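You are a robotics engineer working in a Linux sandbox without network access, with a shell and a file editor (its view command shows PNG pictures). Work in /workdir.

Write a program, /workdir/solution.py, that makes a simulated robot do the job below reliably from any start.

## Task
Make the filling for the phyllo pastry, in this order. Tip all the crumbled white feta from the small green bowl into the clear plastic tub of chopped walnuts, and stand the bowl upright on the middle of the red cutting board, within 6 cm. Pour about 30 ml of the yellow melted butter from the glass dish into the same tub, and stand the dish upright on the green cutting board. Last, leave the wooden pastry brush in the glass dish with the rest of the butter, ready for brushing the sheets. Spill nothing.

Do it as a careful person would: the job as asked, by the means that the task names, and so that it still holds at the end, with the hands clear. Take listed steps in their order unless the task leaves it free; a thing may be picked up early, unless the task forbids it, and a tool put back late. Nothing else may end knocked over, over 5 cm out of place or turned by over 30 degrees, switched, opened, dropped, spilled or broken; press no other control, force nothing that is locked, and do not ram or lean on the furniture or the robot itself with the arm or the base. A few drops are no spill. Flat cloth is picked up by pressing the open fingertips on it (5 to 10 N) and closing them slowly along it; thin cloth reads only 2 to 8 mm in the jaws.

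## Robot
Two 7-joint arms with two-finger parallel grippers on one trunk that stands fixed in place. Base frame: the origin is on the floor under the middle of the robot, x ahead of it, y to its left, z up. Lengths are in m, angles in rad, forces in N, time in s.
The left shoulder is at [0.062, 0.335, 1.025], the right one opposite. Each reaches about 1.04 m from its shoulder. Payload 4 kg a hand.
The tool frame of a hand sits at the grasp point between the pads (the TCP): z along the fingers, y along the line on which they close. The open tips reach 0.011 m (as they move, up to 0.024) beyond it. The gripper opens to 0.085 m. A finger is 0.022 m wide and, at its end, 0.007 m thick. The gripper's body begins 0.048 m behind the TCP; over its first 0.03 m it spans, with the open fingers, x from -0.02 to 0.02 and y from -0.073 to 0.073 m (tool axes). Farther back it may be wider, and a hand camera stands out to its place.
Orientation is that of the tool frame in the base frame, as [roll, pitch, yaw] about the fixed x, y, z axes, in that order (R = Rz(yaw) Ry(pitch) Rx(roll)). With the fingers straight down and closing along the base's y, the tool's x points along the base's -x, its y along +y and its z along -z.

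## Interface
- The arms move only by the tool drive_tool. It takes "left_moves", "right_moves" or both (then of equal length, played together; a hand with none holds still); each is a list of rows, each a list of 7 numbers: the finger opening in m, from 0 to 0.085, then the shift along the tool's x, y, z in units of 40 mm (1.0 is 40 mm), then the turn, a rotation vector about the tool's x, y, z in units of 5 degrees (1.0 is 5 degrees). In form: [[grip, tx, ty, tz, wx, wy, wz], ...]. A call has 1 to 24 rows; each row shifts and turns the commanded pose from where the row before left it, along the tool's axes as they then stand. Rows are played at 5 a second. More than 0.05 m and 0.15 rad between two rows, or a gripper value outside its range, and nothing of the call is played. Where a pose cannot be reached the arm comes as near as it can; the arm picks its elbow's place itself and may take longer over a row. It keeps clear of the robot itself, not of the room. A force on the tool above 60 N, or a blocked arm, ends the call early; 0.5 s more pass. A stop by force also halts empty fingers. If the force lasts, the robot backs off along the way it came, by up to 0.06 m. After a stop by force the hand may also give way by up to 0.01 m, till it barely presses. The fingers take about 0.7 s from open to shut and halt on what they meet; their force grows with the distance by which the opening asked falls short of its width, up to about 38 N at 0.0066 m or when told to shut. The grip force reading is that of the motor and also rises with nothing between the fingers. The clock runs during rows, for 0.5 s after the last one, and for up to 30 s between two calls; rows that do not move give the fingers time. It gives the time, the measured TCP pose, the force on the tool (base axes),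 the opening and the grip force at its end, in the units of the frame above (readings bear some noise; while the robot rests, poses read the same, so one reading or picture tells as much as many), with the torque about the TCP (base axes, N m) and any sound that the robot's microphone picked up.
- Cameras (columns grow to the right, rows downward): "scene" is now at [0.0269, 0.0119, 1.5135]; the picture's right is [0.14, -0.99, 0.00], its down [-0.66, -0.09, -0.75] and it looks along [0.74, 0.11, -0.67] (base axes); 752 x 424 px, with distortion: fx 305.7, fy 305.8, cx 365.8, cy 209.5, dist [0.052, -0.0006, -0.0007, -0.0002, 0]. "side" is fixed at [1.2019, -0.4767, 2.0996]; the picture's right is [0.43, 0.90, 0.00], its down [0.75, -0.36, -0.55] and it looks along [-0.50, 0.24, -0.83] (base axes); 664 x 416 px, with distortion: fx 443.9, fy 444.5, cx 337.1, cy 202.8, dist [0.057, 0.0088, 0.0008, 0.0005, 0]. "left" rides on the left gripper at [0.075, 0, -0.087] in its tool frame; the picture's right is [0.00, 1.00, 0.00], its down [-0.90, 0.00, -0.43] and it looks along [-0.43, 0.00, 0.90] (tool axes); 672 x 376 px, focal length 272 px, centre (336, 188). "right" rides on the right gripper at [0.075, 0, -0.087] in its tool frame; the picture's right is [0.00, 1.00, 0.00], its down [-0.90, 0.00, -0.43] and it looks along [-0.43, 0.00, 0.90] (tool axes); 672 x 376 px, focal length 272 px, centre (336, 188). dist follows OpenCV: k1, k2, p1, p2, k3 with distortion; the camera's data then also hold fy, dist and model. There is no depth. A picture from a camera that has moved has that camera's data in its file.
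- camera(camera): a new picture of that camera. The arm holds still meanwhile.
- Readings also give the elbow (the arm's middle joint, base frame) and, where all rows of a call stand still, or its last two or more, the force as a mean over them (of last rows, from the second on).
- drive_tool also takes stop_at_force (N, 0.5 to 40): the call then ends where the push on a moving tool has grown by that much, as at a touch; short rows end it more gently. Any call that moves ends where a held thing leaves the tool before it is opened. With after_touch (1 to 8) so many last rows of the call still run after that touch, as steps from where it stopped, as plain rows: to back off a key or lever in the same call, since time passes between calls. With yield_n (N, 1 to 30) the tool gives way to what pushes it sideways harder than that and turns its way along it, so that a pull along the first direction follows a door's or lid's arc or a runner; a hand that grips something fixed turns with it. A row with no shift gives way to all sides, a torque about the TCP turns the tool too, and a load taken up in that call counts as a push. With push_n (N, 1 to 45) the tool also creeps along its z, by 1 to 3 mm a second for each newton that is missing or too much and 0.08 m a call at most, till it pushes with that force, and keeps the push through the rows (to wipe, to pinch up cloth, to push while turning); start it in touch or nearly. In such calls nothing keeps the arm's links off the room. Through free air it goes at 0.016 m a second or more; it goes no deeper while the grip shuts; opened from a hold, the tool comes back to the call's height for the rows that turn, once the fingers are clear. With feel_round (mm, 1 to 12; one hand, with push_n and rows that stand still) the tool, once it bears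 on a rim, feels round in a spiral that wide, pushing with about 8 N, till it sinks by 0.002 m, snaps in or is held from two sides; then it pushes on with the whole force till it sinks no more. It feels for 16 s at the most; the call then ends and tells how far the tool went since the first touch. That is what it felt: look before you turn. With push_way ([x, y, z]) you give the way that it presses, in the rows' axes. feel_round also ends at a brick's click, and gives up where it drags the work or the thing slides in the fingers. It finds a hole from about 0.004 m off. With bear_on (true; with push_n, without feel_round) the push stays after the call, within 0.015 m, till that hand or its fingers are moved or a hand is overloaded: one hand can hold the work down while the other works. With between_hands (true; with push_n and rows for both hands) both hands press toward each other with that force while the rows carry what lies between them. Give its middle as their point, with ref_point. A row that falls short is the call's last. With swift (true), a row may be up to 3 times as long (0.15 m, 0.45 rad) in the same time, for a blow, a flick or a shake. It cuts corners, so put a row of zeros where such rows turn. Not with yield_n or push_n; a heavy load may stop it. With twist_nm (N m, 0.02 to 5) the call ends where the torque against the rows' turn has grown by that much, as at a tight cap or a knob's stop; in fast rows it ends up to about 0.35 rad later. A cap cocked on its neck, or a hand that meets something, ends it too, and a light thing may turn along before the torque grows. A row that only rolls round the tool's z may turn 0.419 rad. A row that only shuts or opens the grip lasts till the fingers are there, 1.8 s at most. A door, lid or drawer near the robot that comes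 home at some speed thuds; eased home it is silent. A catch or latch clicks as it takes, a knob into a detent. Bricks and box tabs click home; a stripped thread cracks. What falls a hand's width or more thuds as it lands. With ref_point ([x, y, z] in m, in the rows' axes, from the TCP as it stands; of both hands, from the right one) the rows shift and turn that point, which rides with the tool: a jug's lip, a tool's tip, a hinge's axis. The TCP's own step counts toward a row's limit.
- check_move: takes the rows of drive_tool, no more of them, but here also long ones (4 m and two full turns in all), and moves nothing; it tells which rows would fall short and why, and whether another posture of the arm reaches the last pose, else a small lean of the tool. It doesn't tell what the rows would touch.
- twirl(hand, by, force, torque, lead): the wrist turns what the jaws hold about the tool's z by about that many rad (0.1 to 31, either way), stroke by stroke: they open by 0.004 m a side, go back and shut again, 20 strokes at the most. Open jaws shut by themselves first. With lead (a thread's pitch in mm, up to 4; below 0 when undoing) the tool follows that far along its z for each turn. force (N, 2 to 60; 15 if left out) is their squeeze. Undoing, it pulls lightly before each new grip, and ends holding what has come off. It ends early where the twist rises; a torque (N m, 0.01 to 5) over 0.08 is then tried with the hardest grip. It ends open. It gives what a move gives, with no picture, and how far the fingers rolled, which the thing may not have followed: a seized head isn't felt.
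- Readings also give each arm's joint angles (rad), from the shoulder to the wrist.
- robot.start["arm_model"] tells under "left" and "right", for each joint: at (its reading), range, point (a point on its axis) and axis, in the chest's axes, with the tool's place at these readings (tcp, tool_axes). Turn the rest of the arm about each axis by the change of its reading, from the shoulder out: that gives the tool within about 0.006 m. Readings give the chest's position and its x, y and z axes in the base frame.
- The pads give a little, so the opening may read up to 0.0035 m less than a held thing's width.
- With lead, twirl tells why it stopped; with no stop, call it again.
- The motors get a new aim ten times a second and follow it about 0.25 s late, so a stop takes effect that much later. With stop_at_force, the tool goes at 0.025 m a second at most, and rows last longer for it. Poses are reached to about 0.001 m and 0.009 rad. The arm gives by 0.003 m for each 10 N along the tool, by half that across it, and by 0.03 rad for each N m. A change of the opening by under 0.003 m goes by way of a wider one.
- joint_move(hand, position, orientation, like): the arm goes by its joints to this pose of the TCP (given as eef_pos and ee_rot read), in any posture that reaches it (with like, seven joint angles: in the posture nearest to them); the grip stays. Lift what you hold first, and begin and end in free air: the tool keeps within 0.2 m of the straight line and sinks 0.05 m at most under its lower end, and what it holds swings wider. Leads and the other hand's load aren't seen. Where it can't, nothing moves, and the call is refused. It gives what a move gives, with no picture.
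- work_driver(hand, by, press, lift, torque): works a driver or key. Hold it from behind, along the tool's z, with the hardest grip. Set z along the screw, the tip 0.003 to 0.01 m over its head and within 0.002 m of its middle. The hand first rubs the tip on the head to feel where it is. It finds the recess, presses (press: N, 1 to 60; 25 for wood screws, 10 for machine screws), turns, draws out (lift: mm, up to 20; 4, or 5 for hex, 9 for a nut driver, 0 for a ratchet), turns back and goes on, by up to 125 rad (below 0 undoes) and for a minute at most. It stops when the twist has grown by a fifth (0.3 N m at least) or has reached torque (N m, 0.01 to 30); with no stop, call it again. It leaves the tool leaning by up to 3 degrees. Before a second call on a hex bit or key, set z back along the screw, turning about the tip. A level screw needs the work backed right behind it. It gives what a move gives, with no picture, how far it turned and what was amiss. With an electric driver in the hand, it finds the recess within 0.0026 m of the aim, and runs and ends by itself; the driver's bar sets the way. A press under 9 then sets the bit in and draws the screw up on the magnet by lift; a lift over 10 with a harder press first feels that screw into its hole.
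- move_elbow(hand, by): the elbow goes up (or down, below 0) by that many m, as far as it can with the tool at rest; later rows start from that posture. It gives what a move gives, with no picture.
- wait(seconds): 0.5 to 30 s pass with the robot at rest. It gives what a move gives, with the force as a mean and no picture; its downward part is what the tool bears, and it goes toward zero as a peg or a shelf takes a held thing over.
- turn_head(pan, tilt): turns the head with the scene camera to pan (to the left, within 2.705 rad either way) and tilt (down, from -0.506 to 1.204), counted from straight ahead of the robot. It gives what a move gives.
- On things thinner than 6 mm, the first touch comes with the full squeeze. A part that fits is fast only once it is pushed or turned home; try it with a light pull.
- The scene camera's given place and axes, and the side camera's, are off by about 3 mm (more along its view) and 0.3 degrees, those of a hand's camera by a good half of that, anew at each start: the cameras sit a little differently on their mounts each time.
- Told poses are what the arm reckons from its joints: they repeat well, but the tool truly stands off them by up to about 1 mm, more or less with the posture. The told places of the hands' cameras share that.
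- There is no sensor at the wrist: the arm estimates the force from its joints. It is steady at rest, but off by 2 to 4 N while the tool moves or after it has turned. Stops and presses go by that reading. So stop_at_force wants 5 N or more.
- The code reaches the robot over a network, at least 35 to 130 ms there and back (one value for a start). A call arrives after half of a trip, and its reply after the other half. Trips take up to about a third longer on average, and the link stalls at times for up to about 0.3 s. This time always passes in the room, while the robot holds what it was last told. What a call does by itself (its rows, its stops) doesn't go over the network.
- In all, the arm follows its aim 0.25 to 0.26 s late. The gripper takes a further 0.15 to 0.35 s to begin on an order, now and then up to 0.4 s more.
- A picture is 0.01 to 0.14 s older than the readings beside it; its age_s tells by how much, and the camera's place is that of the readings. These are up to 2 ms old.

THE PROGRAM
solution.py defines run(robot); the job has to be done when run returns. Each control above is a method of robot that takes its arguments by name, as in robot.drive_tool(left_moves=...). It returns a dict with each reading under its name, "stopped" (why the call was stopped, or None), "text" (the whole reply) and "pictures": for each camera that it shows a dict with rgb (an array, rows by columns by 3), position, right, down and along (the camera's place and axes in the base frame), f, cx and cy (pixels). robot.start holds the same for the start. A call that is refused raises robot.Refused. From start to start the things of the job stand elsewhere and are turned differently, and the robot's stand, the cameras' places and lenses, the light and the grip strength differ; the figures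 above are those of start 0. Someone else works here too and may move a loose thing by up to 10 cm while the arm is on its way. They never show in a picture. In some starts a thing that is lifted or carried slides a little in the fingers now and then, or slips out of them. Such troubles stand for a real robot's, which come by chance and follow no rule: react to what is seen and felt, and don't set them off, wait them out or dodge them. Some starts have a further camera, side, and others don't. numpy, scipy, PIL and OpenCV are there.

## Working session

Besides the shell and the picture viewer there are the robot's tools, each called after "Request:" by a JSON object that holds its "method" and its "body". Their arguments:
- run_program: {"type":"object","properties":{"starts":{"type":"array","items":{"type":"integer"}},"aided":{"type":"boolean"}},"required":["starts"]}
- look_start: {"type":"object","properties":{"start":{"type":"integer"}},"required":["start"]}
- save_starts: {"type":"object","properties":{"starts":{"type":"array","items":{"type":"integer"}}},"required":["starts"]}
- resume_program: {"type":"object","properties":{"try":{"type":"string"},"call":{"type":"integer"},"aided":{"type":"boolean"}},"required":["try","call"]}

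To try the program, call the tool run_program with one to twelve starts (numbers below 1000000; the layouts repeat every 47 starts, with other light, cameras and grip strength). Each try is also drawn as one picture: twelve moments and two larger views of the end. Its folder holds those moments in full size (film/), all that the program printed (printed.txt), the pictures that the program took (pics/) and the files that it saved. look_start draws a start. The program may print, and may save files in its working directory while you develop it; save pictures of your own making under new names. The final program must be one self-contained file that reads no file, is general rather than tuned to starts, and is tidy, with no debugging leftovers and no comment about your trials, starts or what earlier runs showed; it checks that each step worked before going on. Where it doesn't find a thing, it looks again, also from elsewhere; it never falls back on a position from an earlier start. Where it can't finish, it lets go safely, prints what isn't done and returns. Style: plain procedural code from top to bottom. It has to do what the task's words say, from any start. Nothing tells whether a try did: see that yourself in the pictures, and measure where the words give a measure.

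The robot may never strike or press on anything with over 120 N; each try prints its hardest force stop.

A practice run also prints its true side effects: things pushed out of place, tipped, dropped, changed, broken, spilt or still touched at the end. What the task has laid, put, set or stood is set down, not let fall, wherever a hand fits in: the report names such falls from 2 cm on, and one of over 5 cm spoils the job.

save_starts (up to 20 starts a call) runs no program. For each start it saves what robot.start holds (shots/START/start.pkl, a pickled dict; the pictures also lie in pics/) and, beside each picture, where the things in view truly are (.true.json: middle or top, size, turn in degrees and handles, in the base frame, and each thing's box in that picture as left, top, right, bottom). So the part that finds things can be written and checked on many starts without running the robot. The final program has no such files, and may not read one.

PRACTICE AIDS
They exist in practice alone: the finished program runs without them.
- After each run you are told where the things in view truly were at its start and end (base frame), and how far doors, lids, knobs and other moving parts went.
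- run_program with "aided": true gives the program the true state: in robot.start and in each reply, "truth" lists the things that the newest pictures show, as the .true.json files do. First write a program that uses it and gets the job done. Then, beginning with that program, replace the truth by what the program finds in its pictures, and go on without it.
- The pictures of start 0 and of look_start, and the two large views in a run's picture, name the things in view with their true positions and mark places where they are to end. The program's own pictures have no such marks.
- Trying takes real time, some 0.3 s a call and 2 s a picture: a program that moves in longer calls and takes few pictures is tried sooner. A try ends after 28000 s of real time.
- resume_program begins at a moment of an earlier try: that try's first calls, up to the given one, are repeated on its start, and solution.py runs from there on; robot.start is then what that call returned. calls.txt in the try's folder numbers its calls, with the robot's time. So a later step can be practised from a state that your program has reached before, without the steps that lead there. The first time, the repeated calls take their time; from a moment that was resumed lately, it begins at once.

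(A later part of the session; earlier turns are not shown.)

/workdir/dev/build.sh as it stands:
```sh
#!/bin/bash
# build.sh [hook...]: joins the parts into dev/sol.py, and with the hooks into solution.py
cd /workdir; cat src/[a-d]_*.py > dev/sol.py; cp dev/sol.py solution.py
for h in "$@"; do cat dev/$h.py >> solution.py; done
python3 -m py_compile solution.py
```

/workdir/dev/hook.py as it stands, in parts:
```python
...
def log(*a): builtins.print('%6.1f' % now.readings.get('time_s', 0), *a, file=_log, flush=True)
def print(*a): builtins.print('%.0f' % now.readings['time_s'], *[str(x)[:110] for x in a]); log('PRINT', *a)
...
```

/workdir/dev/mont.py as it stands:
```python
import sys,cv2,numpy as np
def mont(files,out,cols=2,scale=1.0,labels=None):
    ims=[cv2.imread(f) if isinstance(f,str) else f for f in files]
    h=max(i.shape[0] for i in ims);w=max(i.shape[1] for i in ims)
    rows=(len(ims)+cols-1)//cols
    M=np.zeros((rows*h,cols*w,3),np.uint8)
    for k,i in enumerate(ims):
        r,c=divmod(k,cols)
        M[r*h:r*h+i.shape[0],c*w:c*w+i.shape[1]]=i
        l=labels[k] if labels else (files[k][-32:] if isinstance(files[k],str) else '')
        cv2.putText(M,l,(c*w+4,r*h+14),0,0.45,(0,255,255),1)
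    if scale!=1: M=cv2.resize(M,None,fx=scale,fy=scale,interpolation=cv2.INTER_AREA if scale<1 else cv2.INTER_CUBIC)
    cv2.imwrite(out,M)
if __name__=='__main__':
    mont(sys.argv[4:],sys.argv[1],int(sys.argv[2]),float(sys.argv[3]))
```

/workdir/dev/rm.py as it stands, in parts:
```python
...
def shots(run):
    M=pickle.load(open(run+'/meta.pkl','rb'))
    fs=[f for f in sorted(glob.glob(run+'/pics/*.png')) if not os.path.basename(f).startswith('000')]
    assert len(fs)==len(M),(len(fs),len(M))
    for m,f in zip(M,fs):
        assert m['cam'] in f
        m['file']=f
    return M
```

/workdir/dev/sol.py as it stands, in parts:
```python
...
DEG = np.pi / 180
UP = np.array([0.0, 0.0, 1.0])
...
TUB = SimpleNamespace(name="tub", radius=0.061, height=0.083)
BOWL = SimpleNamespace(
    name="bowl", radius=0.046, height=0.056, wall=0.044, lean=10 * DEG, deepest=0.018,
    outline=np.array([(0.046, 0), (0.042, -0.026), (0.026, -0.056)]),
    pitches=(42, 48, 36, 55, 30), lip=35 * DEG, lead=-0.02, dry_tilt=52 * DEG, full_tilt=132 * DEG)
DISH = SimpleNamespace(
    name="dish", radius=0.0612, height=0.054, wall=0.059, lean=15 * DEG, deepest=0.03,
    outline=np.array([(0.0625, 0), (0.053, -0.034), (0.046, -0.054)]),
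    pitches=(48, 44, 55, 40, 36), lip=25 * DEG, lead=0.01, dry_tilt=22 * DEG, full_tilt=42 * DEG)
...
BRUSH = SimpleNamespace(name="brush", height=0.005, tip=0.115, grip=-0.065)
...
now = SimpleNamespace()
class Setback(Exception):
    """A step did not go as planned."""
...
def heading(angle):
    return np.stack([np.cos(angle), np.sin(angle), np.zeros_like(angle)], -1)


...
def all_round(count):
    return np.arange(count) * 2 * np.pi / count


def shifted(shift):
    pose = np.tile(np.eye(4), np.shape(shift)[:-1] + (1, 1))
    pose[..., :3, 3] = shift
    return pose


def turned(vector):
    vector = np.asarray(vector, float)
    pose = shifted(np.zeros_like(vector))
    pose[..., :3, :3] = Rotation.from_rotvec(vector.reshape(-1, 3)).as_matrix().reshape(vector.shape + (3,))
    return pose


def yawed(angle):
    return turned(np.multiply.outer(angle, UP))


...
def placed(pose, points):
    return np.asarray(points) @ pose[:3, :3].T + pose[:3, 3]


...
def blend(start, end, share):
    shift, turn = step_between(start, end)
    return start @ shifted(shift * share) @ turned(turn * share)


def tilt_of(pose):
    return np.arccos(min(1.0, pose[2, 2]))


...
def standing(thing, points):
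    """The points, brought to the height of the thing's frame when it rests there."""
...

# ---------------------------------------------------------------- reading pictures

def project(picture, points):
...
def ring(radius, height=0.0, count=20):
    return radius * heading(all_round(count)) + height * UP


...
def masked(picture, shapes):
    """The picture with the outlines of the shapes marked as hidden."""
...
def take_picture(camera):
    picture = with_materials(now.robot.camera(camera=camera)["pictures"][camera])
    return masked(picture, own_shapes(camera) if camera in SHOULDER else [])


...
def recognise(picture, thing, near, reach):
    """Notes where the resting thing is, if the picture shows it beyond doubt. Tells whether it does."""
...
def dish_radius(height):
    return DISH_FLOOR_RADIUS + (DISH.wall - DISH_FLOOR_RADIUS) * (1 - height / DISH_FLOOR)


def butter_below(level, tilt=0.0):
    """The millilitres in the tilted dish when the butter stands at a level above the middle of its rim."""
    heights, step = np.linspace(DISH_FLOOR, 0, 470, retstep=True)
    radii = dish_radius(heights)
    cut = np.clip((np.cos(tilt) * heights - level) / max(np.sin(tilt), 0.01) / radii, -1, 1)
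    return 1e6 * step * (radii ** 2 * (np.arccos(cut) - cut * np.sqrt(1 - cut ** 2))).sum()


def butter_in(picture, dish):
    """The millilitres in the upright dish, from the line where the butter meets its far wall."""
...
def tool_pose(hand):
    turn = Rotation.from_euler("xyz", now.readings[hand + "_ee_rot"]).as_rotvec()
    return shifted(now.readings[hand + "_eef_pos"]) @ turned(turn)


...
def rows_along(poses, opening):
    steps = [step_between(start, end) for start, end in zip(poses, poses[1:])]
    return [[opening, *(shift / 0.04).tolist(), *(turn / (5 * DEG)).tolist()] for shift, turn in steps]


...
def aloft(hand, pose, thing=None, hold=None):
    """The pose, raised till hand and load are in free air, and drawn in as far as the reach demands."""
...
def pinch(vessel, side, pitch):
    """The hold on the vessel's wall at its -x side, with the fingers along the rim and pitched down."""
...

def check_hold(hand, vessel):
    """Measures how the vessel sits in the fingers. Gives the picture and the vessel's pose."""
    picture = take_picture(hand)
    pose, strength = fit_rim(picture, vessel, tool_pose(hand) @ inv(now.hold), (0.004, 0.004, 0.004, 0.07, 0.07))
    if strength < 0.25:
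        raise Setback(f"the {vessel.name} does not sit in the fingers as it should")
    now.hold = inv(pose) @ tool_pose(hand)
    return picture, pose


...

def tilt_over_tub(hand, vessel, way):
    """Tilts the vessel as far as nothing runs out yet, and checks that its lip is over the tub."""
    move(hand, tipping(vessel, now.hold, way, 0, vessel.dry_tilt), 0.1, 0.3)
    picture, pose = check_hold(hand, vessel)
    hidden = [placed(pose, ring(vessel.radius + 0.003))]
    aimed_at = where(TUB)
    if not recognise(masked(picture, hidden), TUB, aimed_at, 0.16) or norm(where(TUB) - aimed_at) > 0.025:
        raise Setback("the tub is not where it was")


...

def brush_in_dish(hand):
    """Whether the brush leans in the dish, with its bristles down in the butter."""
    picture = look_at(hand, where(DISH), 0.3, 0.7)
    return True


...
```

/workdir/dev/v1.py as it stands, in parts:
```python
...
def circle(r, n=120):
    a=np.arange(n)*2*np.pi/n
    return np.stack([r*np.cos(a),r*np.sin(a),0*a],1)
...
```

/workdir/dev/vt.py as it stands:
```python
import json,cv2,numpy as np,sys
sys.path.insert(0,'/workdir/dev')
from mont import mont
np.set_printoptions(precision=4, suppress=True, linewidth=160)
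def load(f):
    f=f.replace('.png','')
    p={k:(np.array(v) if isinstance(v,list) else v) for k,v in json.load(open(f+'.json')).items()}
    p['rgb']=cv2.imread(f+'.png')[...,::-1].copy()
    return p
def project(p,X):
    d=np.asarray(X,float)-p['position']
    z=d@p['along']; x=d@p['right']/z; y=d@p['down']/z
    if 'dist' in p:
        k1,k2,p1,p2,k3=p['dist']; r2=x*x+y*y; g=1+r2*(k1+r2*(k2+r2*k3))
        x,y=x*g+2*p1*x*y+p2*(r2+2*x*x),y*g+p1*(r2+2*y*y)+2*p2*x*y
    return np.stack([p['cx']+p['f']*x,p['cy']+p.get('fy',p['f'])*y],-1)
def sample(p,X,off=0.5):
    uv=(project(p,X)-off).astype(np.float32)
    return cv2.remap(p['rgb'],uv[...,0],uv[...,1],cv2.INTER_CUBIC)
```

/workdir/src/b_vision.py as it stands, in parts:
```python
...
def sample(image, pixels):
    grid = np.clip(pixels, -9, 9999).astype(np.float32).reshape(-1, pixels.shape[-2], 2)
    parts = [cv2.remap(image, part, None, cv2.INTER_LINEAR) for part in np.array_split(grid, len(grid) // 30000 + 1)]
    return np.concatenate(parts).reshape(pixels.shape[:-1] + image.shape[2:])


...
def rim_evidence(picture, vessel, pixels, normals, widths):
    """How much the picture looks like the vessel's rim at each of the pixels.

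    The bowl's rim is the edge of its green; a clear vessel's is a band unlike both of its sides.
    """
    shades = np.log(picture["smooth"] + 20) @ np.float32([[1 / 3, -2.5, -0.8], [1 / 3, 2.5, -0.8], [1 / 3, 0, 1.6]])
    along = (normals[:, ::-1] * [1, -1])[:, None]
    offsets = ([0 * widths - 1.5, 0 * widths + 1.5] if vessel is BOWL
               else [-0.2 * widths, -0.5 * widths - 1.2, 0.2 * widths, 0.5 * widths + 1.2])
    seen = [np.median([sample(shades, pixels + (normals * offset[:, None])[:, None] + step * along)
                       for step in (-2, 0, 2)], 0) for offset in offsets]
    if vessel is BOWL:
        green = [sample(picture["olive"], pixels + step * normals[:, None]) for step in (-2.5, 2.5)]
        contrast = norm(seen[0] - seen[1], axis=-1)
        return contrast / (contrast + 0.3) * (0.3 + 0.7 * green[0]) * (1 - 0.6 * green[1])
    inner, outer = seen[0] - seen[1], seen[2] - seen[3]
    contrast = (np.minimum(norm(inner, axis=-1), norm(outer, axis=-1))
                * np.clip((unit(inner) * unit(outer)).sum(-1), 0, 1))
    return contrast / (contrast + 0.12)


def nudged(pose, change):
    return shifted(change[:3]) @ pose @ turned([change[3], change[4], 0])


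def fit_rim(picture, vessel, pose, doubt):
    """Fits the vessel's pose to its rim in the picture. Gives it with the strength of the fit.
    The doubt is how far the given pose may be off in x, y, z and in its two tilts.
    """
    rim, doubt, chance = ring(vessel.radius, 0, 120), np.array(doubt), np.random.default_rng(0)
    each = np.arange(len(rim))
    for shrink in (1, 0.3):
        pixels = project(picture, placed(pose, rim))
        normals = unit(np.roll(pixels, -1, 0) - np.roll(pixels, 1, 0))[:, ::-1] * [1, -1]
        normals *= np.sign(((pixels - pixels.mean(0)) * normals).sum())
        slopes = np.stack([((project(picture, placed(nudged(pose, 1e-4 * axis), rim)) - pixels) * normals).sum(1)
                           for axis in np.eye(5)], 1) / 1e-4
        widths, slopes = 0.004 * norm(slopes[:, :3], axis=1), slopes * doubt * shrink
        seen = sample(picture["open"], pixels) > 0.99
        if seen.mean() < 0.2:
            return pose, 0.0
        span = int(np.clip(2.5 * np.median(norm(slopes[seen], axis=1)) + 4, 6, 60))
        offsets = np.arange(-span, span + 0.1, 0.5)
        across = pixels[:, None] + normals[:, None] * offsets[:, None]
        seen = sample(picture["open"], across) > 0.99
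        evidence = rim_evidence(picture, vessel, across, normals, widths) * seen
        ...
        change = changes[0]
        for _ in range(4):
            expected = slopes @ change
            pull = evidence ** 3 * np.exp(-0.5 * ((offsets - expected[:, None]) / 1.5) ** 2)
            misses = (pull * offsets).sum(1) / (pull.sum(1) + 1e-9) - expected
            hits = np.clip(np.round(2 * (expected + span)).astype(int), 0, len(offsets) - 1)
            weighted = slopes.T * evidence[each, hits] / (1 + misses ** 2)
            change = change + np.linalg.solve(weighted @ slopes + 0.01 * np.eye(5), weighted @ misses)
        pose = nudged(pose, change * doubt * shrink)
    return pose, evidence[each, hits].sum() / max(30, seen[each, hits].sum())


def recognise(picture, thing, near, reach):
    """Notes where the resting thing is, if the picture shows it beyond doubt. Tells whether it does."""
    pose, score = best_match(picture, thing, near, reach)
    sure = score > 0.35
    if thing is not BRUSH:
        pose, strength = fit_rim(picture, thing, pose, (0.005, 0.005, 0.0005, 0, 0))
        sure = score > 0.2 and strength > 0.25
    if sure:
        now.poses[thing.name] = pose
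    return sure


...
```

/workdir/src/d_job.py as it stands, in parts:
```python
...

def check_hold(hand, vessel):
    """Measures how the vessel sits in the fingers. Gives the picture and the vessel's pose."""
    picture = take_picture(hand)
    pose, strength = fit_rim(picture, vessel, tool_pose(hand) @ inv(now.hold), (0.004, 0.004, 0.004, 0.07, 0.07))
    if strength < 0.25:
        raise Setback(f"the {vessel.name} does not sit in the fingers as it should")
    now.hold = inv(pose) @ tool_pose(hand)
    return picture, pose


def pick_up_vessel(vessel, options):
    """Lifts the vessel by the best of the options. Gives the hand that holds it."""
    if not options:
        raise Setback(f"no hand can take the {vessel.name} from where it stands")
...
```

```bash
cd /workdir; cat runs/015_start0/log.txt | cut -c1-200
```

```text
 117.5 goal [0.951 0.072 1.093]
 117.5    drive l [0.9526, 0.072, 1.0784] [ 0.3  1.  -0.1  0.5  0.3  0.7 -0.6] el 1.24 F 6 w 0.0096 37.6 IN dish [-29.  46.  24.] tilt 5  
 120.2 err [  1.929   0.035 -14.302]
 121.2 err [ 0.729  0.235 -5.102] [1.2, -2.0, -4.8]
 122.3 err [ 0.729  0.335 -4.502] [0.7, -2.2, -5.1]
 123.4 err [ 0.729  0.335 -4.602] [1.2, -1.8, -5.5]
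 124.5 err [ 0.729  0.335 -4.602] [1.0, -2.0, -5.4]
 125.6 err [ 0.729  0.335 -4.602] [1.1, -1.6, -5.6]
 125.6    drive l [0.9874, 0.0589, 1.024] [ 0.3  1.3 -0.1  0.2  0.3  0.8 -0.5] el 1.15 F 5 w 0.0096 37.9 IN dish [-28.  45.  25.] tilt 4  
 128.6 err [-0.4 -1.   4.1]
 129.7 err [-0.1 -0.6  2. ] [1.1, -1.4, -4.2]
 130.8 err [-0.1 -0.6  1.9] [1.6, -2.1, -4.5]
 131.9 err [-0.1 -0.6  1.9] [1.1, -2.1, -5.0]
 133.0 err [-0.1 -0.6  1.8] [1.1, -2.3, -5.2]
 134.1 err [-0.1 -0.6  1.7] [0.8, -2.8, -5.5]
 134.1    drive l [0.9498, 0.073, 1.1049] [ 0.3  1.  -0.2  0.4  0.3  0.7 -0.6] el 1.24 F 2 w 0.0088 37.6 IN dish [-27.  46.  27.] tilt 5  
 136.5 err [-0.871  1.035 12.198]
 137.6 err [0.429 0.435 4.398] [0.6, -1.7, -3.8]
 138.7 err [0.529 0.435 0.598] [0.2, -1.8, -4.6]
 139.8 err [0.529 0.435 0.598] [-0.3, -1.3, -4.2]
 140.9 err [0.529 0.435 0.598] [-0.1, -1.5, -4.3]
 142.0 err [0.529 0.435 0.598] [0.0, -1.7, -4.2]
 142.0 time_s: 142.0
left_eef_pos: [0.9512, 0.0724, 1.0933]
left_ee_rot: [2.689, -0.892, 0.361]
left_contact_force: [0.0, -1.7, -4.2]
left_mean force: [0.02, -1.52, -4.21]
left_ft_torque: [0.23, 0.27, -0.58]
left_gripper_width: 0.0088
left_finger_force: 37.8
left_joint angles: [0.279, 1.033, -0.155, 0.457, 0.328, 0.698, -0.574]
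left_elbow: [0.4091, 0.2362, 1.2409]
right_eef_pos: [0.3603, -0.6592, 1.2496]
right_ee_rot: [3.138, -0.436, -0.831]
right_contact_force: [-1.2, 1.6, -0.4]
right_mean force: [-1.41, 1.57, -0.43]
right_ft_torque: [-0.28, -0.23, -0.06]
right_gripper_width: 0.0264
right_finger_force: 0.0
right_joint angles: [-0.23, 0.014, 0.623, 1.286, -0.016, 1.407, 0.021]
right_elbow: [0.0678, -0.339, 1.4451]
chest position: [0.0002, 0.0002, 1.0249]
chest axes: [[1.0, 0.0, -0.0001], [0.0, 1.0, 0.0], [0.0001, 0.0, 1.0]]
head pan, tilt: [0.141, 0.75]
```

```bash
cd /workdir; cat > dev/x1.py <<'E'

def run(robot):
    vars(now).update(robot=robot, readings=robot.start, poses={}, out={'left'}, opening={'left':0.0,'right':0.026}, held=DISH, hold=pinch(DISH,1,32*DEG), holder='left', poured={})
    h='left'; g=tool_pose(h); top=aloft(h,g,DISH,now.hold); low=blend(g,top,0.4)
    def go(goal,pace,k=0):
        a=tool_pose(h); ps=[a]+[blend(a,goal,f) for f in np.cumsum(pace)/np.sum(pace)]
        now.readings=robot.drive_tool(left_moves=rows_along(ps+[ps[-1]]*k,0.0)); e=[(tool_pose(h)-goal)[2,3]*1000]
        now.readings=robot.wait(seconds=0.5); e.append((tool_pose(h)-goal)[2,3]*1000)
        return np.round(e,1)
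    sine=lambda n: np.sin((np.arange(n)+0.5)*np.pi/n)
    log('first',go(low,sine(12)))
    for k in range(6):
        log('step',k,go(top,[1,1,1,1],k)); n=(6,8,10,12,14,18)[k]; log('    sine',n,go(low,sine(n)),now.readings['left_gripper_width'])
E
dev/build.sh hook x1
```

```text
(no output)
```

Request:
{"method": "resume_program", "body": {"try": "014_start0", "call": 67, "aided": true}}

```text
start 0: the program ran to its end; ended at 166 s after 26 calls; force stops 0; side effects: butter cup is still touched; picture: runs/016_start0/film.png
truly, at the start (base frame, m): pinch bowl middle [0.881, -0.338, 0.968], turned -135.0 degrees; deli tub middle [0.602, 0.054, 0.982], turned 90.0 degrees; red cutting board top [0.624, -0.239, 0.952], turned 82.0 degrees; butter dish middle [0.994, 0.004, 0.968], turned 171.0 degrees; green cutting board top [0.753, 0.415, 0.956], turned 90.0 degrees; pastry brush middle [0.675, -0.188, 0.957], turned -20.0 degrees
truly, at the end (base frame, m): pinch bowl middle [0.623, -0.219, 0.98], turned -175.0 degrees; deli tub middle [0.602, 0.054, 0.982], turned 90.0 degrees; red cutting board top [0.624, -0.239, 0.952], turned 82.0 degrees; butter dish middle [0.977, 0.011, 1.007], turned 169.0 degrees; green cutting board top [0.753, 0.415, 0.956], turned 90.0 degrees; pastry brush middle [0.503, -0.26, 0.957], turned 82.0 degrees; front right hob knob middle [0.974, 0.182, 0.956], turned to 0.0 degrees (shut 0.0, open 240.0); front left hob knob middle [0.895, 0.183, 0.956], turned to 0.0 degrees (shut 0.0, open 240.0); rear left hob knob middle [0.764, 0.184, 0.956], turned to 0.0 degrees (shut 0.0, open 240.0); rear right hob knob middle [0.679, 0.183, 0.956], turned to 0.0 degrees (shut 0.0, open 240.0); cutting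 board middle [0.753, 0.427, 0.95], turned 91.0 degrees
truly, parts that move: front right hob knob turns from 0 (shut) to 240 (open) degrees: 0 at the start, 0 to 0 on the way, 0 at the end; front left hob knob turns from 0 (shut) to 240 (open) degrees: 0 at the start, 0 to 0 on the way, 0 at the end; rear left hob knob turns from 0 (shut) to 240 (open) degrees: 0 at the start, 0 to 0 on the way, 0 at the end; rear right hob knob turns from 0 (shut) to 240 (open) degrees: 0 at the start, 0 to 0 on the way, 0 at the end
```

```bash
cd /workdir; cat runs/016_start0/log.txt | cut -c1-200
```

```text
 121.7 first [ 1.4 -4.5]
 124.3 step 0 [-9.8 -0.9]
 127.2     sine 6 [0.5 1. ] 0.0096
 130.1 step 1 [ 6.9 -0.8]
 133.4     sine 8 [1.1 0.1] 0.0096
 136.3 step 2 [7.4 0.2]
 140.0     sine 10 [-0.1 -0. ] 0.0096
 143.3 step 3 [-2.   0.1]
 147.4     sine 12 [0.5 0.3] 0.0096
 151.4 step 4 [-1.5 -1.7]
 156.7     sine 14 [2.5 2.3] 0.0096
 160.3 step 5 [-0.   0.2]
 165.6     sine 18 [-0.4 -0.4] 0.0096
```

```bash
cd /workdir/dev; cat > rp.py <<'E'
import pickle,glob,os,sys,json
import sol
from sol import *
from vt import load,mont
np.set_printoptions(precision=1,suppress=True,linewidth=200)
TH={t.name:t for t in (TUB,BOWL,DISH,BRUSH)}
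NAME={'tub':'deli tub','bowl':'pinch bowl','dish':'butter dish','brush':'pastry brush'}
def events(pats):
    for pat in pats:
      for run in sorted(glob.glob('/workdir/runs/%s'%pat)):
        if not os.path.exists(run+'/meta.pkl'): continue
        fs=[f for f in sorted(glob.glob(run+'/pics/*.png')) if not os.path.basename(f).startswith('000')]
        for e in pickle.load(open(run+'/meta.pkl','rb')):
            i=e['n']-1+(e['f'] in('check_hold','brush_in_dish','check_brush_hold'))
            if i>=len(fs): continue
            e['file']=fs[i]; e['run']=os.path.basename(run); e['cam']=fs[i].split('_')[-1][:-4]; e['id']='%s:%d'%(e['run'].replace('_start','s').lstrip('0'),i+1)
            yield e
class Fake:
    def __init__(s,f): s.f=f
    def camera(s,camera): return {'pictures':{camera:load(s.f)}}
def restore(e):
    vars(now).update(robot=Fake(e['file']),readings=e['readings'],poses=dict(e['poses']),held=TH.get(e['held']),hold=e['hold'],poured=e['poured'],holder=e['cam'],out=set())
    return take_picture(e['cam'])
def true(e,name):
    t=e['truth'].get(NAME[name]); th=TH[name]
    return t and shifted(standing(th,t['centre']))@yawed(t['yaw']*DEG*(th is BRUSH))
def draw(im,p,P,col):
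    for u in project(p,P):
        if abs(u).max()<3000: cv2.circle(im,tuple(np.round(u).astype(int)),1,col,-1)
def shape(th): return ring(th.radius,0,40) if th is not BRUSH else np.linspace(-.115,.115,20)[:,None]*[1,0,0]
def bgr(p): return p['rgb'][...,::-1].copy()
E
cat > r1.py <<'E'
from rp import *
import collections
which=sys.argv[1].split(','); ims=[];lab=[]; St=collections.defaultdict(list)
_bm,_fr=sol.best_match,sol.fit_rim; got={}
def bm(*a): got['m']=_bm(*a); return got['m']
def fr(*a): got['r']=_fr(*a); return got['r']
sol.best_match,sol.fit_rim=bm,fr
for e in events(sys.argv[2:]):
    if e['f'] not in('recognise','glimpse') or e['thing'] not in which: continue
    p=restore(e); th=TH[e['thing']]; got.clear()
    if e['held']: p=masked(p,[placed(tool_pose(e['cam'])@inv(now.hold),hiding(now.held))])
    ok=getattr(sol,e['f'])(p,th,e['near'],e['reach']); T=true(e,th.name); at=[BRUSH.grip*(th is BRUSH),0,0]
    pose=got.get('r',got['m'])[0]
    err=1000*norm((placed(pose,at)-placed(T,at))[:2]) if T is not None else 999
    e0=1000*norm((placed(got['m'][0],at)-placed(T,at))[:2]) if T is not None else 999
    d=norm(p['position']-pose[:3,3])
    kind=e['f'][0]+('-held'+e['held'] if e['held'] else '-neigh' if e['reach']==0.2 else '-scene' if e['cam']=='scene' else '-near' if d<0.2 else '')
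    sc,st=got['m'][1],got.get('r',(0,0))[1]
    St[th.name,kind,e0<40].append((err,e0,100*sc,100*st,100*ok))
    if (ok and err>(5 if kind[0]=='r' and 'neigh' not in kind else 30)) or (not ok and 'neigh' not in kind):
        im=bgr(p); draw(im,p,placed(pose,shape(th)),(255,0,255))
        if T is not None: draw(im,p,placed(T,shape(th)),(255,255,0))
        u=project(p,(T if T is not None else pose)[:3,3]); ims.append(cv2.getRectSubPix(im,(300,260),(float(np.clip(u[0],150,520)),float(np.clip(u[1],130,246))))); lab.append('%s %s e%.0f %.2f %.2f'%(e['id'],kind,err,sc,st))
for k in sorted(St):
    v=np.array(St[k]); print(*k,len(v),'err',np.percentile(v[:,0],[50,100]),'coarse',np.percentile(v[:,1],[50,100]),'like',np.percentile(v[:,2],[0,50,100]).round(),'rim',np.percentile(v[:,3],[0,50,100]).round(),'ok %.0f%%'%v[:,4].mean())
if ims: mont(ims[:20],'m1.png',5,1,lab[:20])
print(len(ims),'bad')
E
cd ../src; python3 - <<'E'
s=open('d_job.py').read()
s=s.replace('''    hidden = [placed(pose, ring(vessel.radius + 0.003))]
''','''    hidden = [placed(pose, hiding(vessel))]
''')
s=s.replace('''def tilt_over_tub(''','''def hiding(vessel):
    return ring(vessel.radius + 0.003)


def tilt_over_tub(''')
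open('d_job.py','w').write(s)
E
cd ../dev; ./build.sh; python3 r1.py tub,bowl,dish,brush '014*'
```

```text
bowl g True 4 err [2.8 4. ] coarse [2.8 4. ] like [89. 93. 99.] rim [0. 0. 0.] ok 100%
bowl r True 6 err [1.6 2.4] coarse [1.6 4.1] like [ 78.  98. 100.] rim [71. 76. 80.] ok 100%
bowl r-near True 12 err [2.1 3. ] coarse [1.6 4.5] like [93. 95. 96.] rim [65. 72. 80.] ok 100%
bowl r-neigh False 26 err [504.  752.6] coarse [503.1 745.3] like [ 0.  3. 21.] rim [ 0.  9. 13.] ok 0%
bowl r-neigh True 9 err [ 3.1 25.6] coarse [ 2.1 30.1] like [ 17.  85. 100.] rim [ 0. 65. 77.] ok 67%
brush g-scene True 6 err [ 6.2 15.9] coarse [ 6.2 15.9] like [36. 50. 54.] rim [0. 0. 0.] ok 100%
brush r True 22 err [3.4 7.6] coarse [3.4 7.6] like [73. 90. 98.] rim [0. 0. 0.] ok 100%
brush r-near True 6 err [1.8 3. ] coarse [1.8 3. ] like [81. 87. 90.] rim [0. 0. 0.] ok 100%
dish g True 3 err [2.5 2.7] coarse [2.5 2.7] like [ 99. 100. 100.] rim [0. 0. 0.] ok 100%
dish r True 6 err [1.4 3.7] coarse [2.6 2.8] like [82. 88. 95.] rim [44. 56. 59.] ok 100%
dish r-near True 11 err [2.5 6.7] coarse [2.8 7.4] like [80. 86. 92.] rim [29. 52. 70.] ok 100%
dish r-neigh False 32 err [416. 672.] coarse [418.5 670.3] like [ 0.  6. 22.] rim [ 8. 14. 31.] ok 0%
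dish r-neigh True 3 err [1.  9.5] coarse [ 7.3 13.6] like [48. 84. 88.] rim [35. 38. 56.] ok 100%
tub g-scene True 6 err [ 7.  11.1] coarse [ 7.  11.1] like [74. 77. 80.] rim [0. 0. 0.] ok 100%
tub r True 12 err [1.5 2.2] coarse [2.3 5.2] like [ 97.  99. 100.] rim [46. 57. 68.] ok 100%
tub r-heldbowl True 6 err [1.6 2.4] coarse [3.2 5.1] like [ 97.  99. 100.] rim [64. 72. 77.] ok 100%
tub r-helddish False 9 err [143.8 179.5] coarse [147.5 176.3] like [14. 18. 27.] rim [ 9. 12. 22.] ok 0%
tub r-neigh False 26 err [389. 695.] coarse [383.2 706.1] like [12. 37. 67.] rim [ 7. 13. 21.] ok 0%
tub r-neigh True 3 err [ 9.  34.1] coarse [11.2 34.9] like [69. 83. 92.] rim [21. 72. 74.] ok 67%
15 bad
```

View /workdir/dev/m1.png

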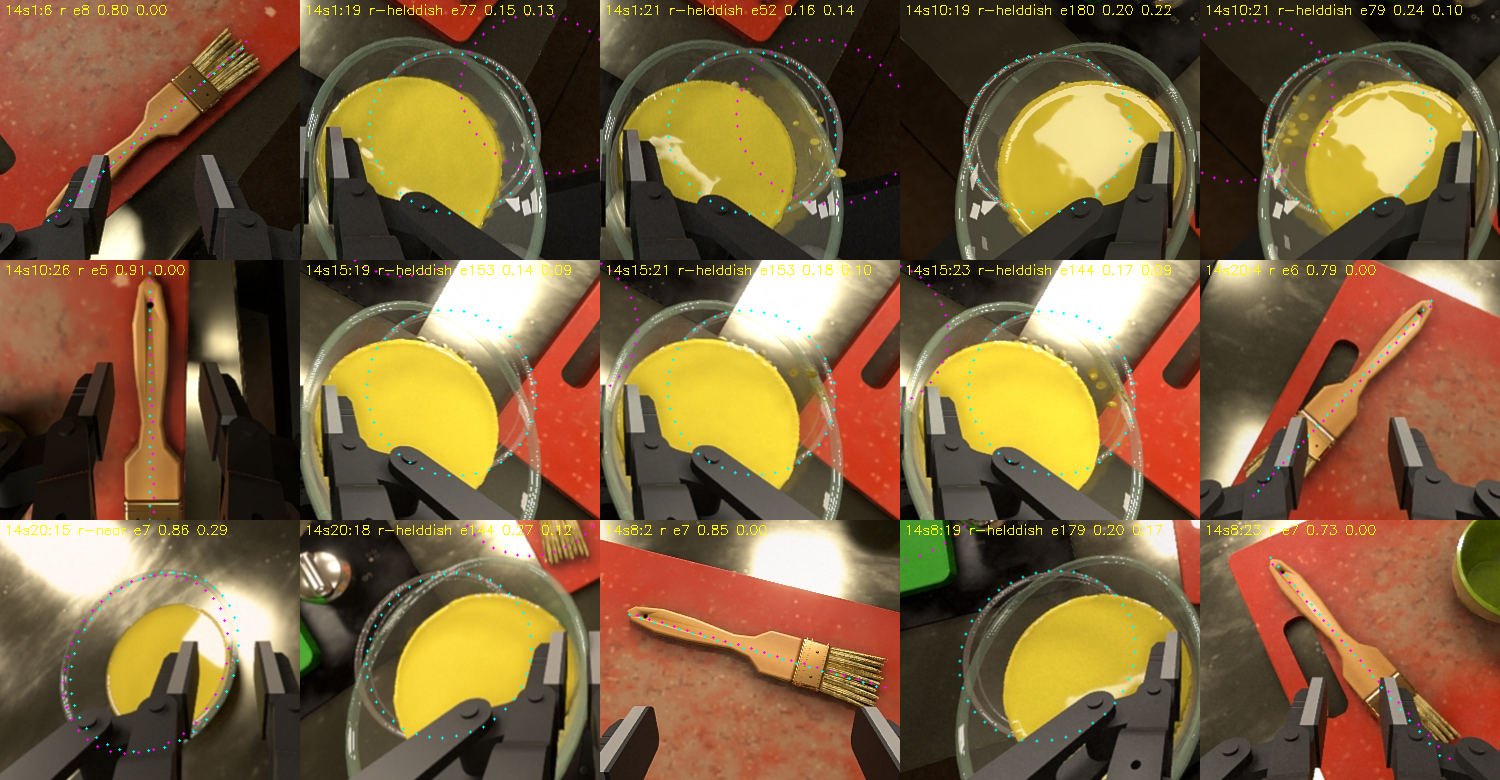

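```bash
cd /workdir/dev; cat > r2.py <<'E'
from rp import *
ims=[];lab=[]; last=None; show=sys.argv[1].split(',')
for e in events(sys.argv[2:]):
    free=e['f']=='recognise' and e['thing']=='dish' and e['reach']!=0.2
    if not(free or e['f']=='check_hold' and e['args'][1]=='dish'): continue
    if e['run']!=last: print('\n'+e['run'],end=' '); last=e['run']; hold=None
    p=restore(e); t=e['truth'].get('butter dish')
    try:
        if free:
            if not recognise(p,DISH,e['near'],e['reach']): continue
            T=now.poses['dish']; hold=None
        else:
            if hold is not None: now.hold=hold
            p,T=check_hold(e['cam'],DISH); hold=now.hold
        V=butter_in(p,T) if tilt_of(T)<12*DEG else 0
    except Setback as x: V=-1
    err=1000*(placed(T,[0,0,-0.026])-t['centre']) if t else np.zeros(3)
    print(' | %s%s'%('F' if free else 'H',e['id'].split(':')[1]),'V%.0f'%V if V else '','' if free else 't%.1f/%s z%+.1f'%(tilt_of(T)/DEG,t['tilt'] if t else '',err[2]),end='')
    if e['id'] in show:
        im=bgr(p); draw(im,p,placed(T,shape(DISH)),(255,0,255))
        if V>0:
            ls=np.linspace(-0.045,-0.015,100); l=np.interp(V,[butter_below(x) for x in ls],ls); sp=heading(all_round(40)); h=l-sp@T[2,:3]*dish_radius(l)
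            draw(im,p,placed(T,sp*dish_radius(h)[:,None]+h[:,None]*UP),(255,0,0))
        u=project(p,T[:3,3]); ims.append(cv2.getRectSubPix(im,(280,260),(float(np.clip(u[0],150,520)),float(np.clip(u[1],130,246))))); lab.append(e['id'])
if ims: mont(ims,'m1.png',4,1.4,lab)
E
python3 r2.py 14s8:16,14s8:17,14s8:18,14s8:20,14s15:18,14s15:20,14s20:17,14s20:19 '014*'
```

```text
014_start0  | F14 V94  | F15 V118  | H16 V125 t7.0/7 z-1.8
014_start1  | F15 V117  | F16 V-1  | H17 V-1 t1.4/2 z+1.0 | H18 V122 t0.5/1 z+1.2 | H19  t21.9/22 z-0.3 | H20 V103 t0.7/1 z+1.1 | H21  t22.0/23 z-1.3 | H22 V88 t1.1/1 z+0.6 | H23 V81 t4.2/5 z+1.3 | F24 V79 
014_start10  | F15 V119  | F16 V120  | H17 V111 t7.1/2 z-0.9 | H18 V124 t5.0/5 z-0.9 | H19  t22.0/22 z+0.6 | H20 V105 t0.5/0 z-1.0 | H21  t22.0/22 z-0.3 | H22 V93 t0.1/1 z-1.2 | H23 V90 t0.8/1 z-0.3 | F24 V97 
014_start15  | F15 V118  | F16 V130  | H17 V157 t3.2/3 z-2.8 | H18 V141 t0.9/0 z-3.9 | H19  t22.6/22 z-4.2 | H20 V120 t0.6/0 z-3.3 | H21  t22.3/22 z-3.9 | H22 V114 t0.8/0 z-4.5 | H23  t22.9/23 z-3.1 | H24 V110 t0.8/0 z-4.3 | H25 V-1 t2.5/1 z-4.4 | F26 V104 
014_start20  | F14 V-1  | F15 V111  | H16 V124 t2.6/4 z+3.4 | H17 V116 t3.2/2 z+8.0 | H18  t22.8/23 z+2.6 | H19 V88 t2.3/1 z+3.8 | H20 V71 t2.1/2 z+4.3 | F21 V89 
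014_start8  | F15 V94  | F16 V130  | H17 V104 t4.7/3 z-3.4 | H18 V141 t4.1/4 z-4.6 | H19  t21.8/22 z-5.8 | H20 V114 t0.2/0 z-5.6 | H21 V103 t0.1/0 z-5.8 | F22 V118 
```

View /workdir/dev/m1.png

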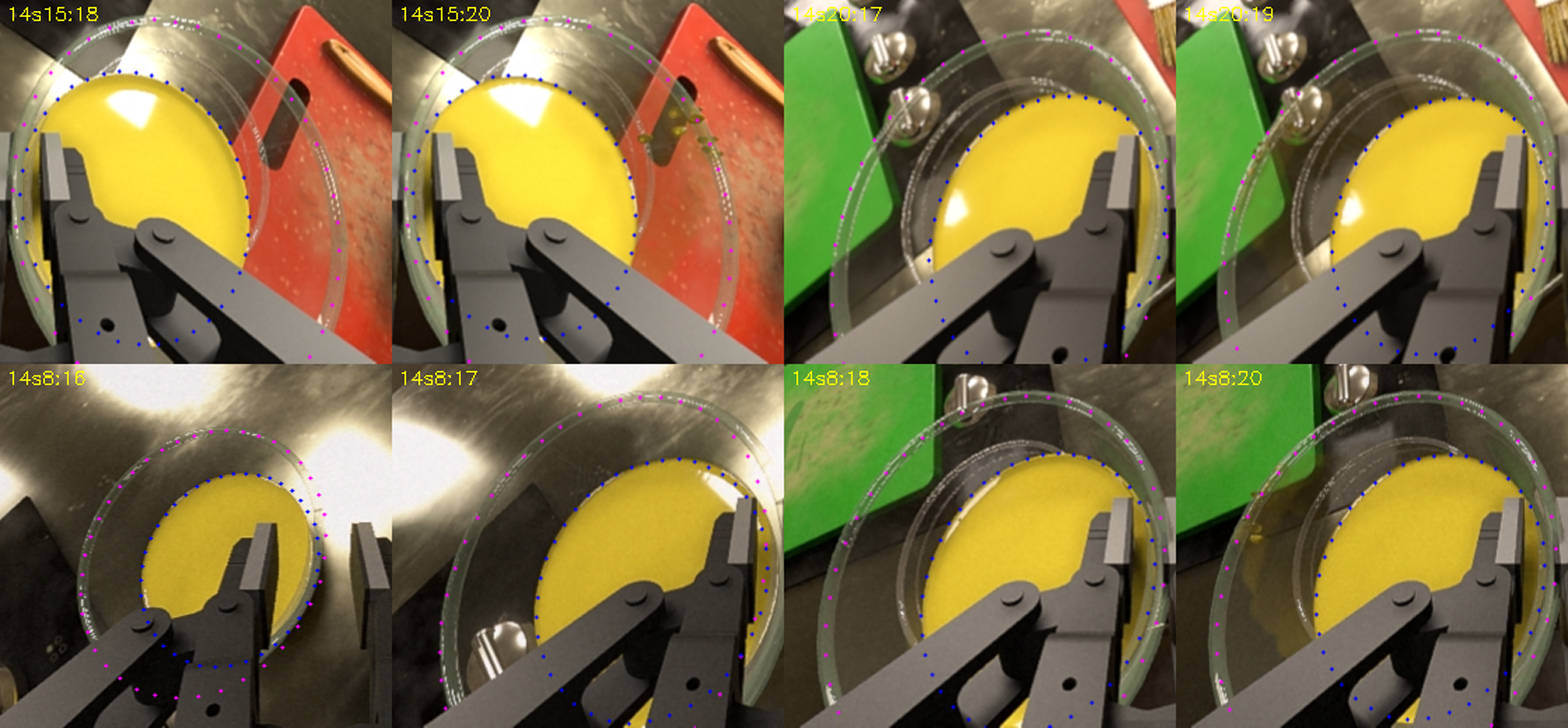

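```bash
cd /workdir/src; cat > ../dev/ed.py <<'E'
def sub(f,*pairs):
    f='/workdir/src/'+f; s=open(f).read()
    for a,b in zip(pairs[::2],pairs[1::2]):
        assert s.count(a)==1,(s.count(a),a)
        s=s.replace(a,b)
    open(f,'w').write(s)
def fn(f,name,new):
    import re
    f='/workdir/src/'+f; s=open(f).read()
    a=s.index('def %s('%name); m=re.search(r'\n\n\n',s[a:]); b=a+m.end() if m else len(s)
    open(f,'w').write(s[:a]+(new.strip('\n')+('\n\n\n' if m else '\n') if new else '')+s[b:])
E
cd ../dev; python3 - <<'E'
from ed import *
sub('b_vision.py','''def nudged(pose, change):
    return shifted(change[:3]) @ pose @ turned([change[3], change[4], 0])
''','''def nudged(vessel, pose, change):
    """The pose shifted along its axes and tilted about the place on the rim where the fingers would be."""
    pivot = shifted([-vessel.radius, 0, 0])
    return pose @ pivot @ shifted(change[:3]) @ turned([change[3], change[4], 0]) @ inv(pivot)
''','''        slopes = np.stack([((project(picture, placed(nudged(pose, 1e-4 * axis), rim)) - pixels) * normals).sum(1)
                           for axis in np.eye(5)], 1) / 1e-4
''','''        moved = project(picture, [placed(nudged(vessel, pose, 1e-4 * axis), rim) for axis in np.eye(5)])
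        slopes = ((moved - pixels) * normals).sum(-1).T / 1e-4
''','nudged(pose, change * doubt * shrink)','nudged(vessel, pose, change * doubt * shrink)',
'''    return contrast / (contrast + 0.12)
''','''    return contrast / (contrast + 0.12) * (1 - 0.7 * sample(picture["butter"], pixels))
''',
'''        pose, strength = fit_rim(picture, thing, pose, (0.005, 0.005, 0.0005, 0, 0))
        sure = score > 0.2 and strength > 0.25
''','''        fitted, strength = fit_rim(picture, thing, pose, (0.005, 0.005, 0.003, 0, 0))
        pose = shifted(picture["along"] * (pose[2, 3] - fitted[2, 3]) / picture["along"][2]) @ fitted
        sure = sure and strength > 0.25
''')
fn('d_job.py','check_hold','''
def check_hold(hand, vessel):
    """Measures whether the vessel has slid or sagged in the fingers. Gives the picture and its pose."""
    picture, tool = take_picture(hand), tool_pose(hand)
    pose, doubt = tool @ inv(now.hold), np.array([0.0015, 0.004, 0.004, 0.06, 0.06])
    unmoved = fit_rim(picture, vessel, pose, doubt / 100)[1]
    fitted, strength = fit_rim(picture, vessel, pose, doubt)
    if strength < 0.25:
        raise Setback(f"the {vessel.name} does not sit in the fingers as it should")
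    if strength > 1.1 * unmoved:
        pose, now.hold = fitted, inv(fitted) @ tool
    return picture, pose
''')
E
./build.sh; python3 r1.py tub,bowl,dish '014*' | grep -v " g"; cat > r3.py <<'E'
from rp import *
last=None
for e in events(sys.argv[2:]):
    if not(e['f']=='check_hold' and e['args'][1]==sys.argv[1]): continue
    v=TH[sys.argv[1]]; p=restore(e); t=e['truth'].get(NAME[v.name]); tool=tool_pose(e['cam'])
    if e['run']!=last: print('\n'+e['run']); last=e['run']; hold=nominal=e['hold']
    doubt=np.array([0.0015, 0.004, 0.004, 0.06, 0.06]); out=''
    for H,d in ((nominal,doubt),(hold,doubt/100),(hold,doubt)):
        T,s=fit_rim(p,v,tool@inv(H),d)
        try: V=butter_in(p,T) if tilt_of(T)<12*DEG and v is DISH else 0
        except Setback: V=-1
        out+=' | s%.2f t%4.1f V%3.0f %s'%(s,tilt_of(T)/DEG,V,'%4.1f %4.1f %4.1f'%tuple(1000*(placed(T,[0,0,-0.026])-t['centre'])@np.column_stack([p['right'],p['down'],p['along']])) if t else '')
    now.hold=hold
    try: check_hold(e['cam'],v)
    except Setback: pass
    print(e['id'].split(':')[1],'%2s'%(t['tilt'] if t else ''),out,'new' if now.hold is not hold else ''); hold=now.hold
E
python3 r3.py dish '014*'
```

```text
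bowl r True 6 err [1.6 2.4] coarse [1.6 4.1] like [ 78.  98. 100.] rim [71. 76. 80.] ok 100%
bowl r-near True 12 err [2.1 3.2] coarse [1.6 4.5] like [93. 95. 96.] rim [64. 72. 80.] ok 100%
bowl r-neigh False 26 err [501.9 750.4] coarse [503.1 745.3] like [ 0.  3. 21.] rim [ 0. 10. 14.] ok 0%
bowl r-neigh True 9 err [ 3.3 12. ] coarse [ 2.1 30.1] like [ 17.  85. 100.] rim [ 0. 66. 77.] ok 67%
dish r True 6 err [1.4 3.7] coarse [2.6 2.8] like [82. 88. 95.] rim [44. 56. 60.] ok 100%
dish r-near True 11 err [1.6 5.9] coarse [2.8 7.4] like [80. 86. 92.] rim [36. 55. 68.] ok 100%
dish r-neigh False 32 err [416.  671.8] coarse [418.5 670.3] like [ 0.  6. 22.] rim [ 9. 15. 31.] ok 0%
dish r-neigh True 3 err [1.7 7.9] coarse [ 7.3 13.6] like [48. 84. 88.] rim [38. 49. 54.] ok 100%
tub r True 12 err [1.4 2.2] coarse [2.3 5.2] like [ 97.  99. 100.] rim [46. 57. 68.] ok 100%
tub r-heldbowl True 6 err [1.6 2.4] coarse [3.2 5.1] like [ 97.  99. 100.] rim [64. 73. 77.] ok 100%
tub r-helddish False 9 err [144.  178.9] coarse [147.5 176.3] like [14. 18. 27.] rim [ 9. 13. 19.] ok 0%
tub r-neigh False 26 err [388.5 696.1] coarse [383.2 706.1] like [12. 37. 67.] rim [ 6. 14. 24.] ok 0%
tub r-neigh True 3 err [ 4.8 34.1] coarse [11.2 34.9] like [69. 83. 92.] rim [19. 71. 74.] ok 67%
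10 bad

014_start0
16  7  | s0.57 t 7.0 V125 -1.6  1.9  0.6 | s0.22 t 0.2 V 77  2.5  1.3 -7.1 | s0.57 t 7.0 V125 -1.6  1.9  0.6 new

014_start1
17  2  | s0.58 t 1.4 V -1  1.2 -0.1 -0.7 | s0.29 t 0.9 V134  1.0  0.7 -2.9 | s0.58 t 1.4 V -1  1.2 -0.1 -0.7 new
18  1  | s0.72 t 0.5 V122  0.1 -1.1 -1.0 | s0.73 t 0.2 V121  0.4 -1.2 -0.2 | s0.72 t 0.5 V121  0.2 -1.2 -0.8 
19 22  | s0.62 t22.0 V  0 -0.4 -0.4 -2.2 | s0.60 t21.5 V  0  0.5 -0.8 -0.3 | s0.61 t21.9 V  0 -0.3 -0.4 -2.0 
20  1  | s0.70 t 0.7 V103  1.4 -1.0 -0.4 | s0.70 t 0.7 V104  1.3 -0.9 -0.7 | s0.69 t 0.8 V104  1.4 -1.0 -0.5 
21 23  | s0.56 t22.4 V  0 -0.0  0.2 -1.7 | s0.53 t22.1 V  0  0.8 -0.2 -0.2 | s0.56 t22.4 V  0 -0.2  0.3 -2.0 
22  1  | s0.71 t 1.1 V 87  0.9 -1.0 -0.1 | s0.71 t 1.0 V 88  0.9 -1.0  0.0 | s0.70 t 1.2 V 88  0.8 -0.9 -0.2 
23  5  | s0.70 t 4.4 V 82  0.9 -0.3 -1.1 | s0.22 t 0.7 V101  1.1  3.4 -3.3 | s0.69 t 4.2 V 81  1.1 -0.4 -0.9 new

014_start10
17  2  | s0.36 t 2.9 V134  0.3  2.8  2.5 | s0.18 t 1.3 V113 -0.4  3.2 -2.6 | s0.36 t 2.9 V134  0.3  2.8  2.5 new
18  5  | s0.74 t 5.0 V124  0.8  1.2  0.3 | s0.69 t 4.7 V117 -0.2  0.7  2.0 | s0.72 t 5.0 V125  0.8  1.2  0.2 
19 22  | s0.65 t21.8 V  0  1.1  1.3 -0.4 | s0.60 t21.8 V  0  0.1  0.8  1.5 | s0.65 t21.8 V  0  1.1  1.3 -0.4 
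20  0  | s0.69 t 0.5 V105  0.2  1.7  0.5 | s0.63 t 1.1 V 98 -0.6  1.2  1.9 | s0.67 t 0.5 V106  0.4  1.8  0.2 
21 22  | s0.61 t22.1 V  0  0.5  1.8 -0.2 | s0.58 t22.2 V  0 -0.2  1.4  1.4 | s0.61 t22.0 V  0  0.4  1.7  0.3 
22  1  | s0.68 t 0.2 V 93  0.0  1.8  0.8 | s0.64 t 1.0 V 88 -0.5  1.5  1.6 | s0.67 t 0.2 V 93  0.0  1.8  0.9 
23  1  | s0.65 t 0.9 V 90  1.1  2.1 -0.7 | s0.60 t 1.6 V 86 -0.1  1.5  1.8 | s0.65 t 0.8 V 91  1.1  2.1 -0.6 

014_start15
17  3  | s0.55 t 3.2 V157  0.8  0.6  3.1 | s0.25 t 0.5 V152  2.1  0.3  3.5 | s0.55 t 3.2 V157  0.8  0.6  3.1 new
18  0  | s0.51 t 0.8 V141  0.2 -0.1  4.1 | s0.42 t 0.3 V138  0.3 -0.2  3.6 | s0.52 t 0.9 V141  0.3 -0.1  4.3 new
19 22  | s0.54 t22.6 V  0 -0.2  0.9  4.2 | s0.54 t22.2 V  0 -0.0  0.8  4.7 | s0.54 t22.6 V  0 -0.2  0.9  4.2 
20  0  | s0.49 t 0.6 V120  1.0  0.3  3.7 | s0.47 t 0.6 V120  1.0  0.3  3.7 | s0.48 t 0.7 V120  1.1  0.3  3.9 
21 22  | s0.52 t22.4 V  0 -0.3  0.9  3.8 | s0.50 t22.0 V  0 -0.2  0.8  4.2 | s0.53 t22.4 V  0 -0.3  0.9  3.8 
22  0  | s0.48 t 0.8 V114  0.6  0.1  5.0 | s0.50 t 0.4 V114  0.3  0.2  4.3 | s0.50 t 0.8 V115  0.6  0.1  5.1 
23 23  | s0.50 t22.9 V  0  0.5  0.7  3.0 | s0.48 t22.2 V  0  0.8  0.4  3.8 | s0.50 t23.0 V  0  0.5  0.7  2.9 
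24  0  | s0.46 t 0.9 V110  0.9  0.3  5.0 | s0.45 t 0.6 V110  0.7  0.2  4.5 | s0.46 t 0.9 V111  0.9  0.3  5.0 
25  1  | s0.55 t 2.5 V -1  3.0 -0.3  5.9 | s0.58 t 0.5 V -1  0.6  0.3  3.8 | s0.56 t 2.5 V -1  3.0 -0.3  5.9 

014_start20
16  4  | s0.27 t 2.8 V123 -2.1  0.6 -3.8 | s0.08 t 0.3 V 95 -3.6 -1.1 -6.9 | s0.27 t 2.8 V123 -2.1  0.6 -3.8 new
17  2  | s0.42 t 3.2 V116 -1.6  0.4 -9.3 | s0.28 t 0.3 V126 -2.1  0.5 -3.3 | s0.39 t 3.5 V117 -1.3  0.6 -10.1 new
18 23  | s0.51 t22.8 V  0 -2.4  0.2 -2.8 | s0.28 t22.3 V  0  0.4  1.4 -9.2 | s0.53 t22.8 V  0  0.8  2.0 -9.1 new
19  1  | s0.40 t 1.6 V 87 -2.9 -0.3 -4.8 | s0.28 t 3.5 V100 -0.1  1.3 -9.9 | s0.43 t 4.9 V100  0.1  0.7 -9.6 new
20  2  | s0.55 t 2.0 V 71 -2.9  0.4 -4.4 | s0.55 t 3.6 V 84  0.4  1.2 -9.2 | s0.57 t 4.1 V 94  1.6  1.8 -11.1 

014_start8
17  3  | s0.33 t 2.9 V129  0.3  1.0  5.7 | s0.18 t 0.6 V107 -1.9  0.5  2.3 | s0.33 t 2.9 V129  0.3  1.0  5.7 new
18  4  | s0.59 t 4.1 V141  0.0  0.3  5.2 | s0.58 t 4.4 V141 -0.1  0.3  5.6 | s0.58 t 4.1 V141  0.0  0.3  5.2 
19 22  | s0.60 t21.8 V  0 -0.1  0.9  5.7 | s0.59 t21.5 V  0  0.2  1.0  5.5 | s0.60 t21.8 V  0 -0.1  0.9  5.7 
20  0  | s0.56 t 0.2 V114  0.8  0.7  5.8 | s0.53 t 0.1 V114  0.9  0.8  5.4 | s0.55 t 0.2 V114  0.8  0.7  5.8 
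21  0  | s0.72 t 0.1 V104  0.4  0.6  6.1 | s0.70 t 0.1 V104  0.4  0.6  6.1 | s0.71 t 0.1 V104  0.4  0.6  6.2 
```

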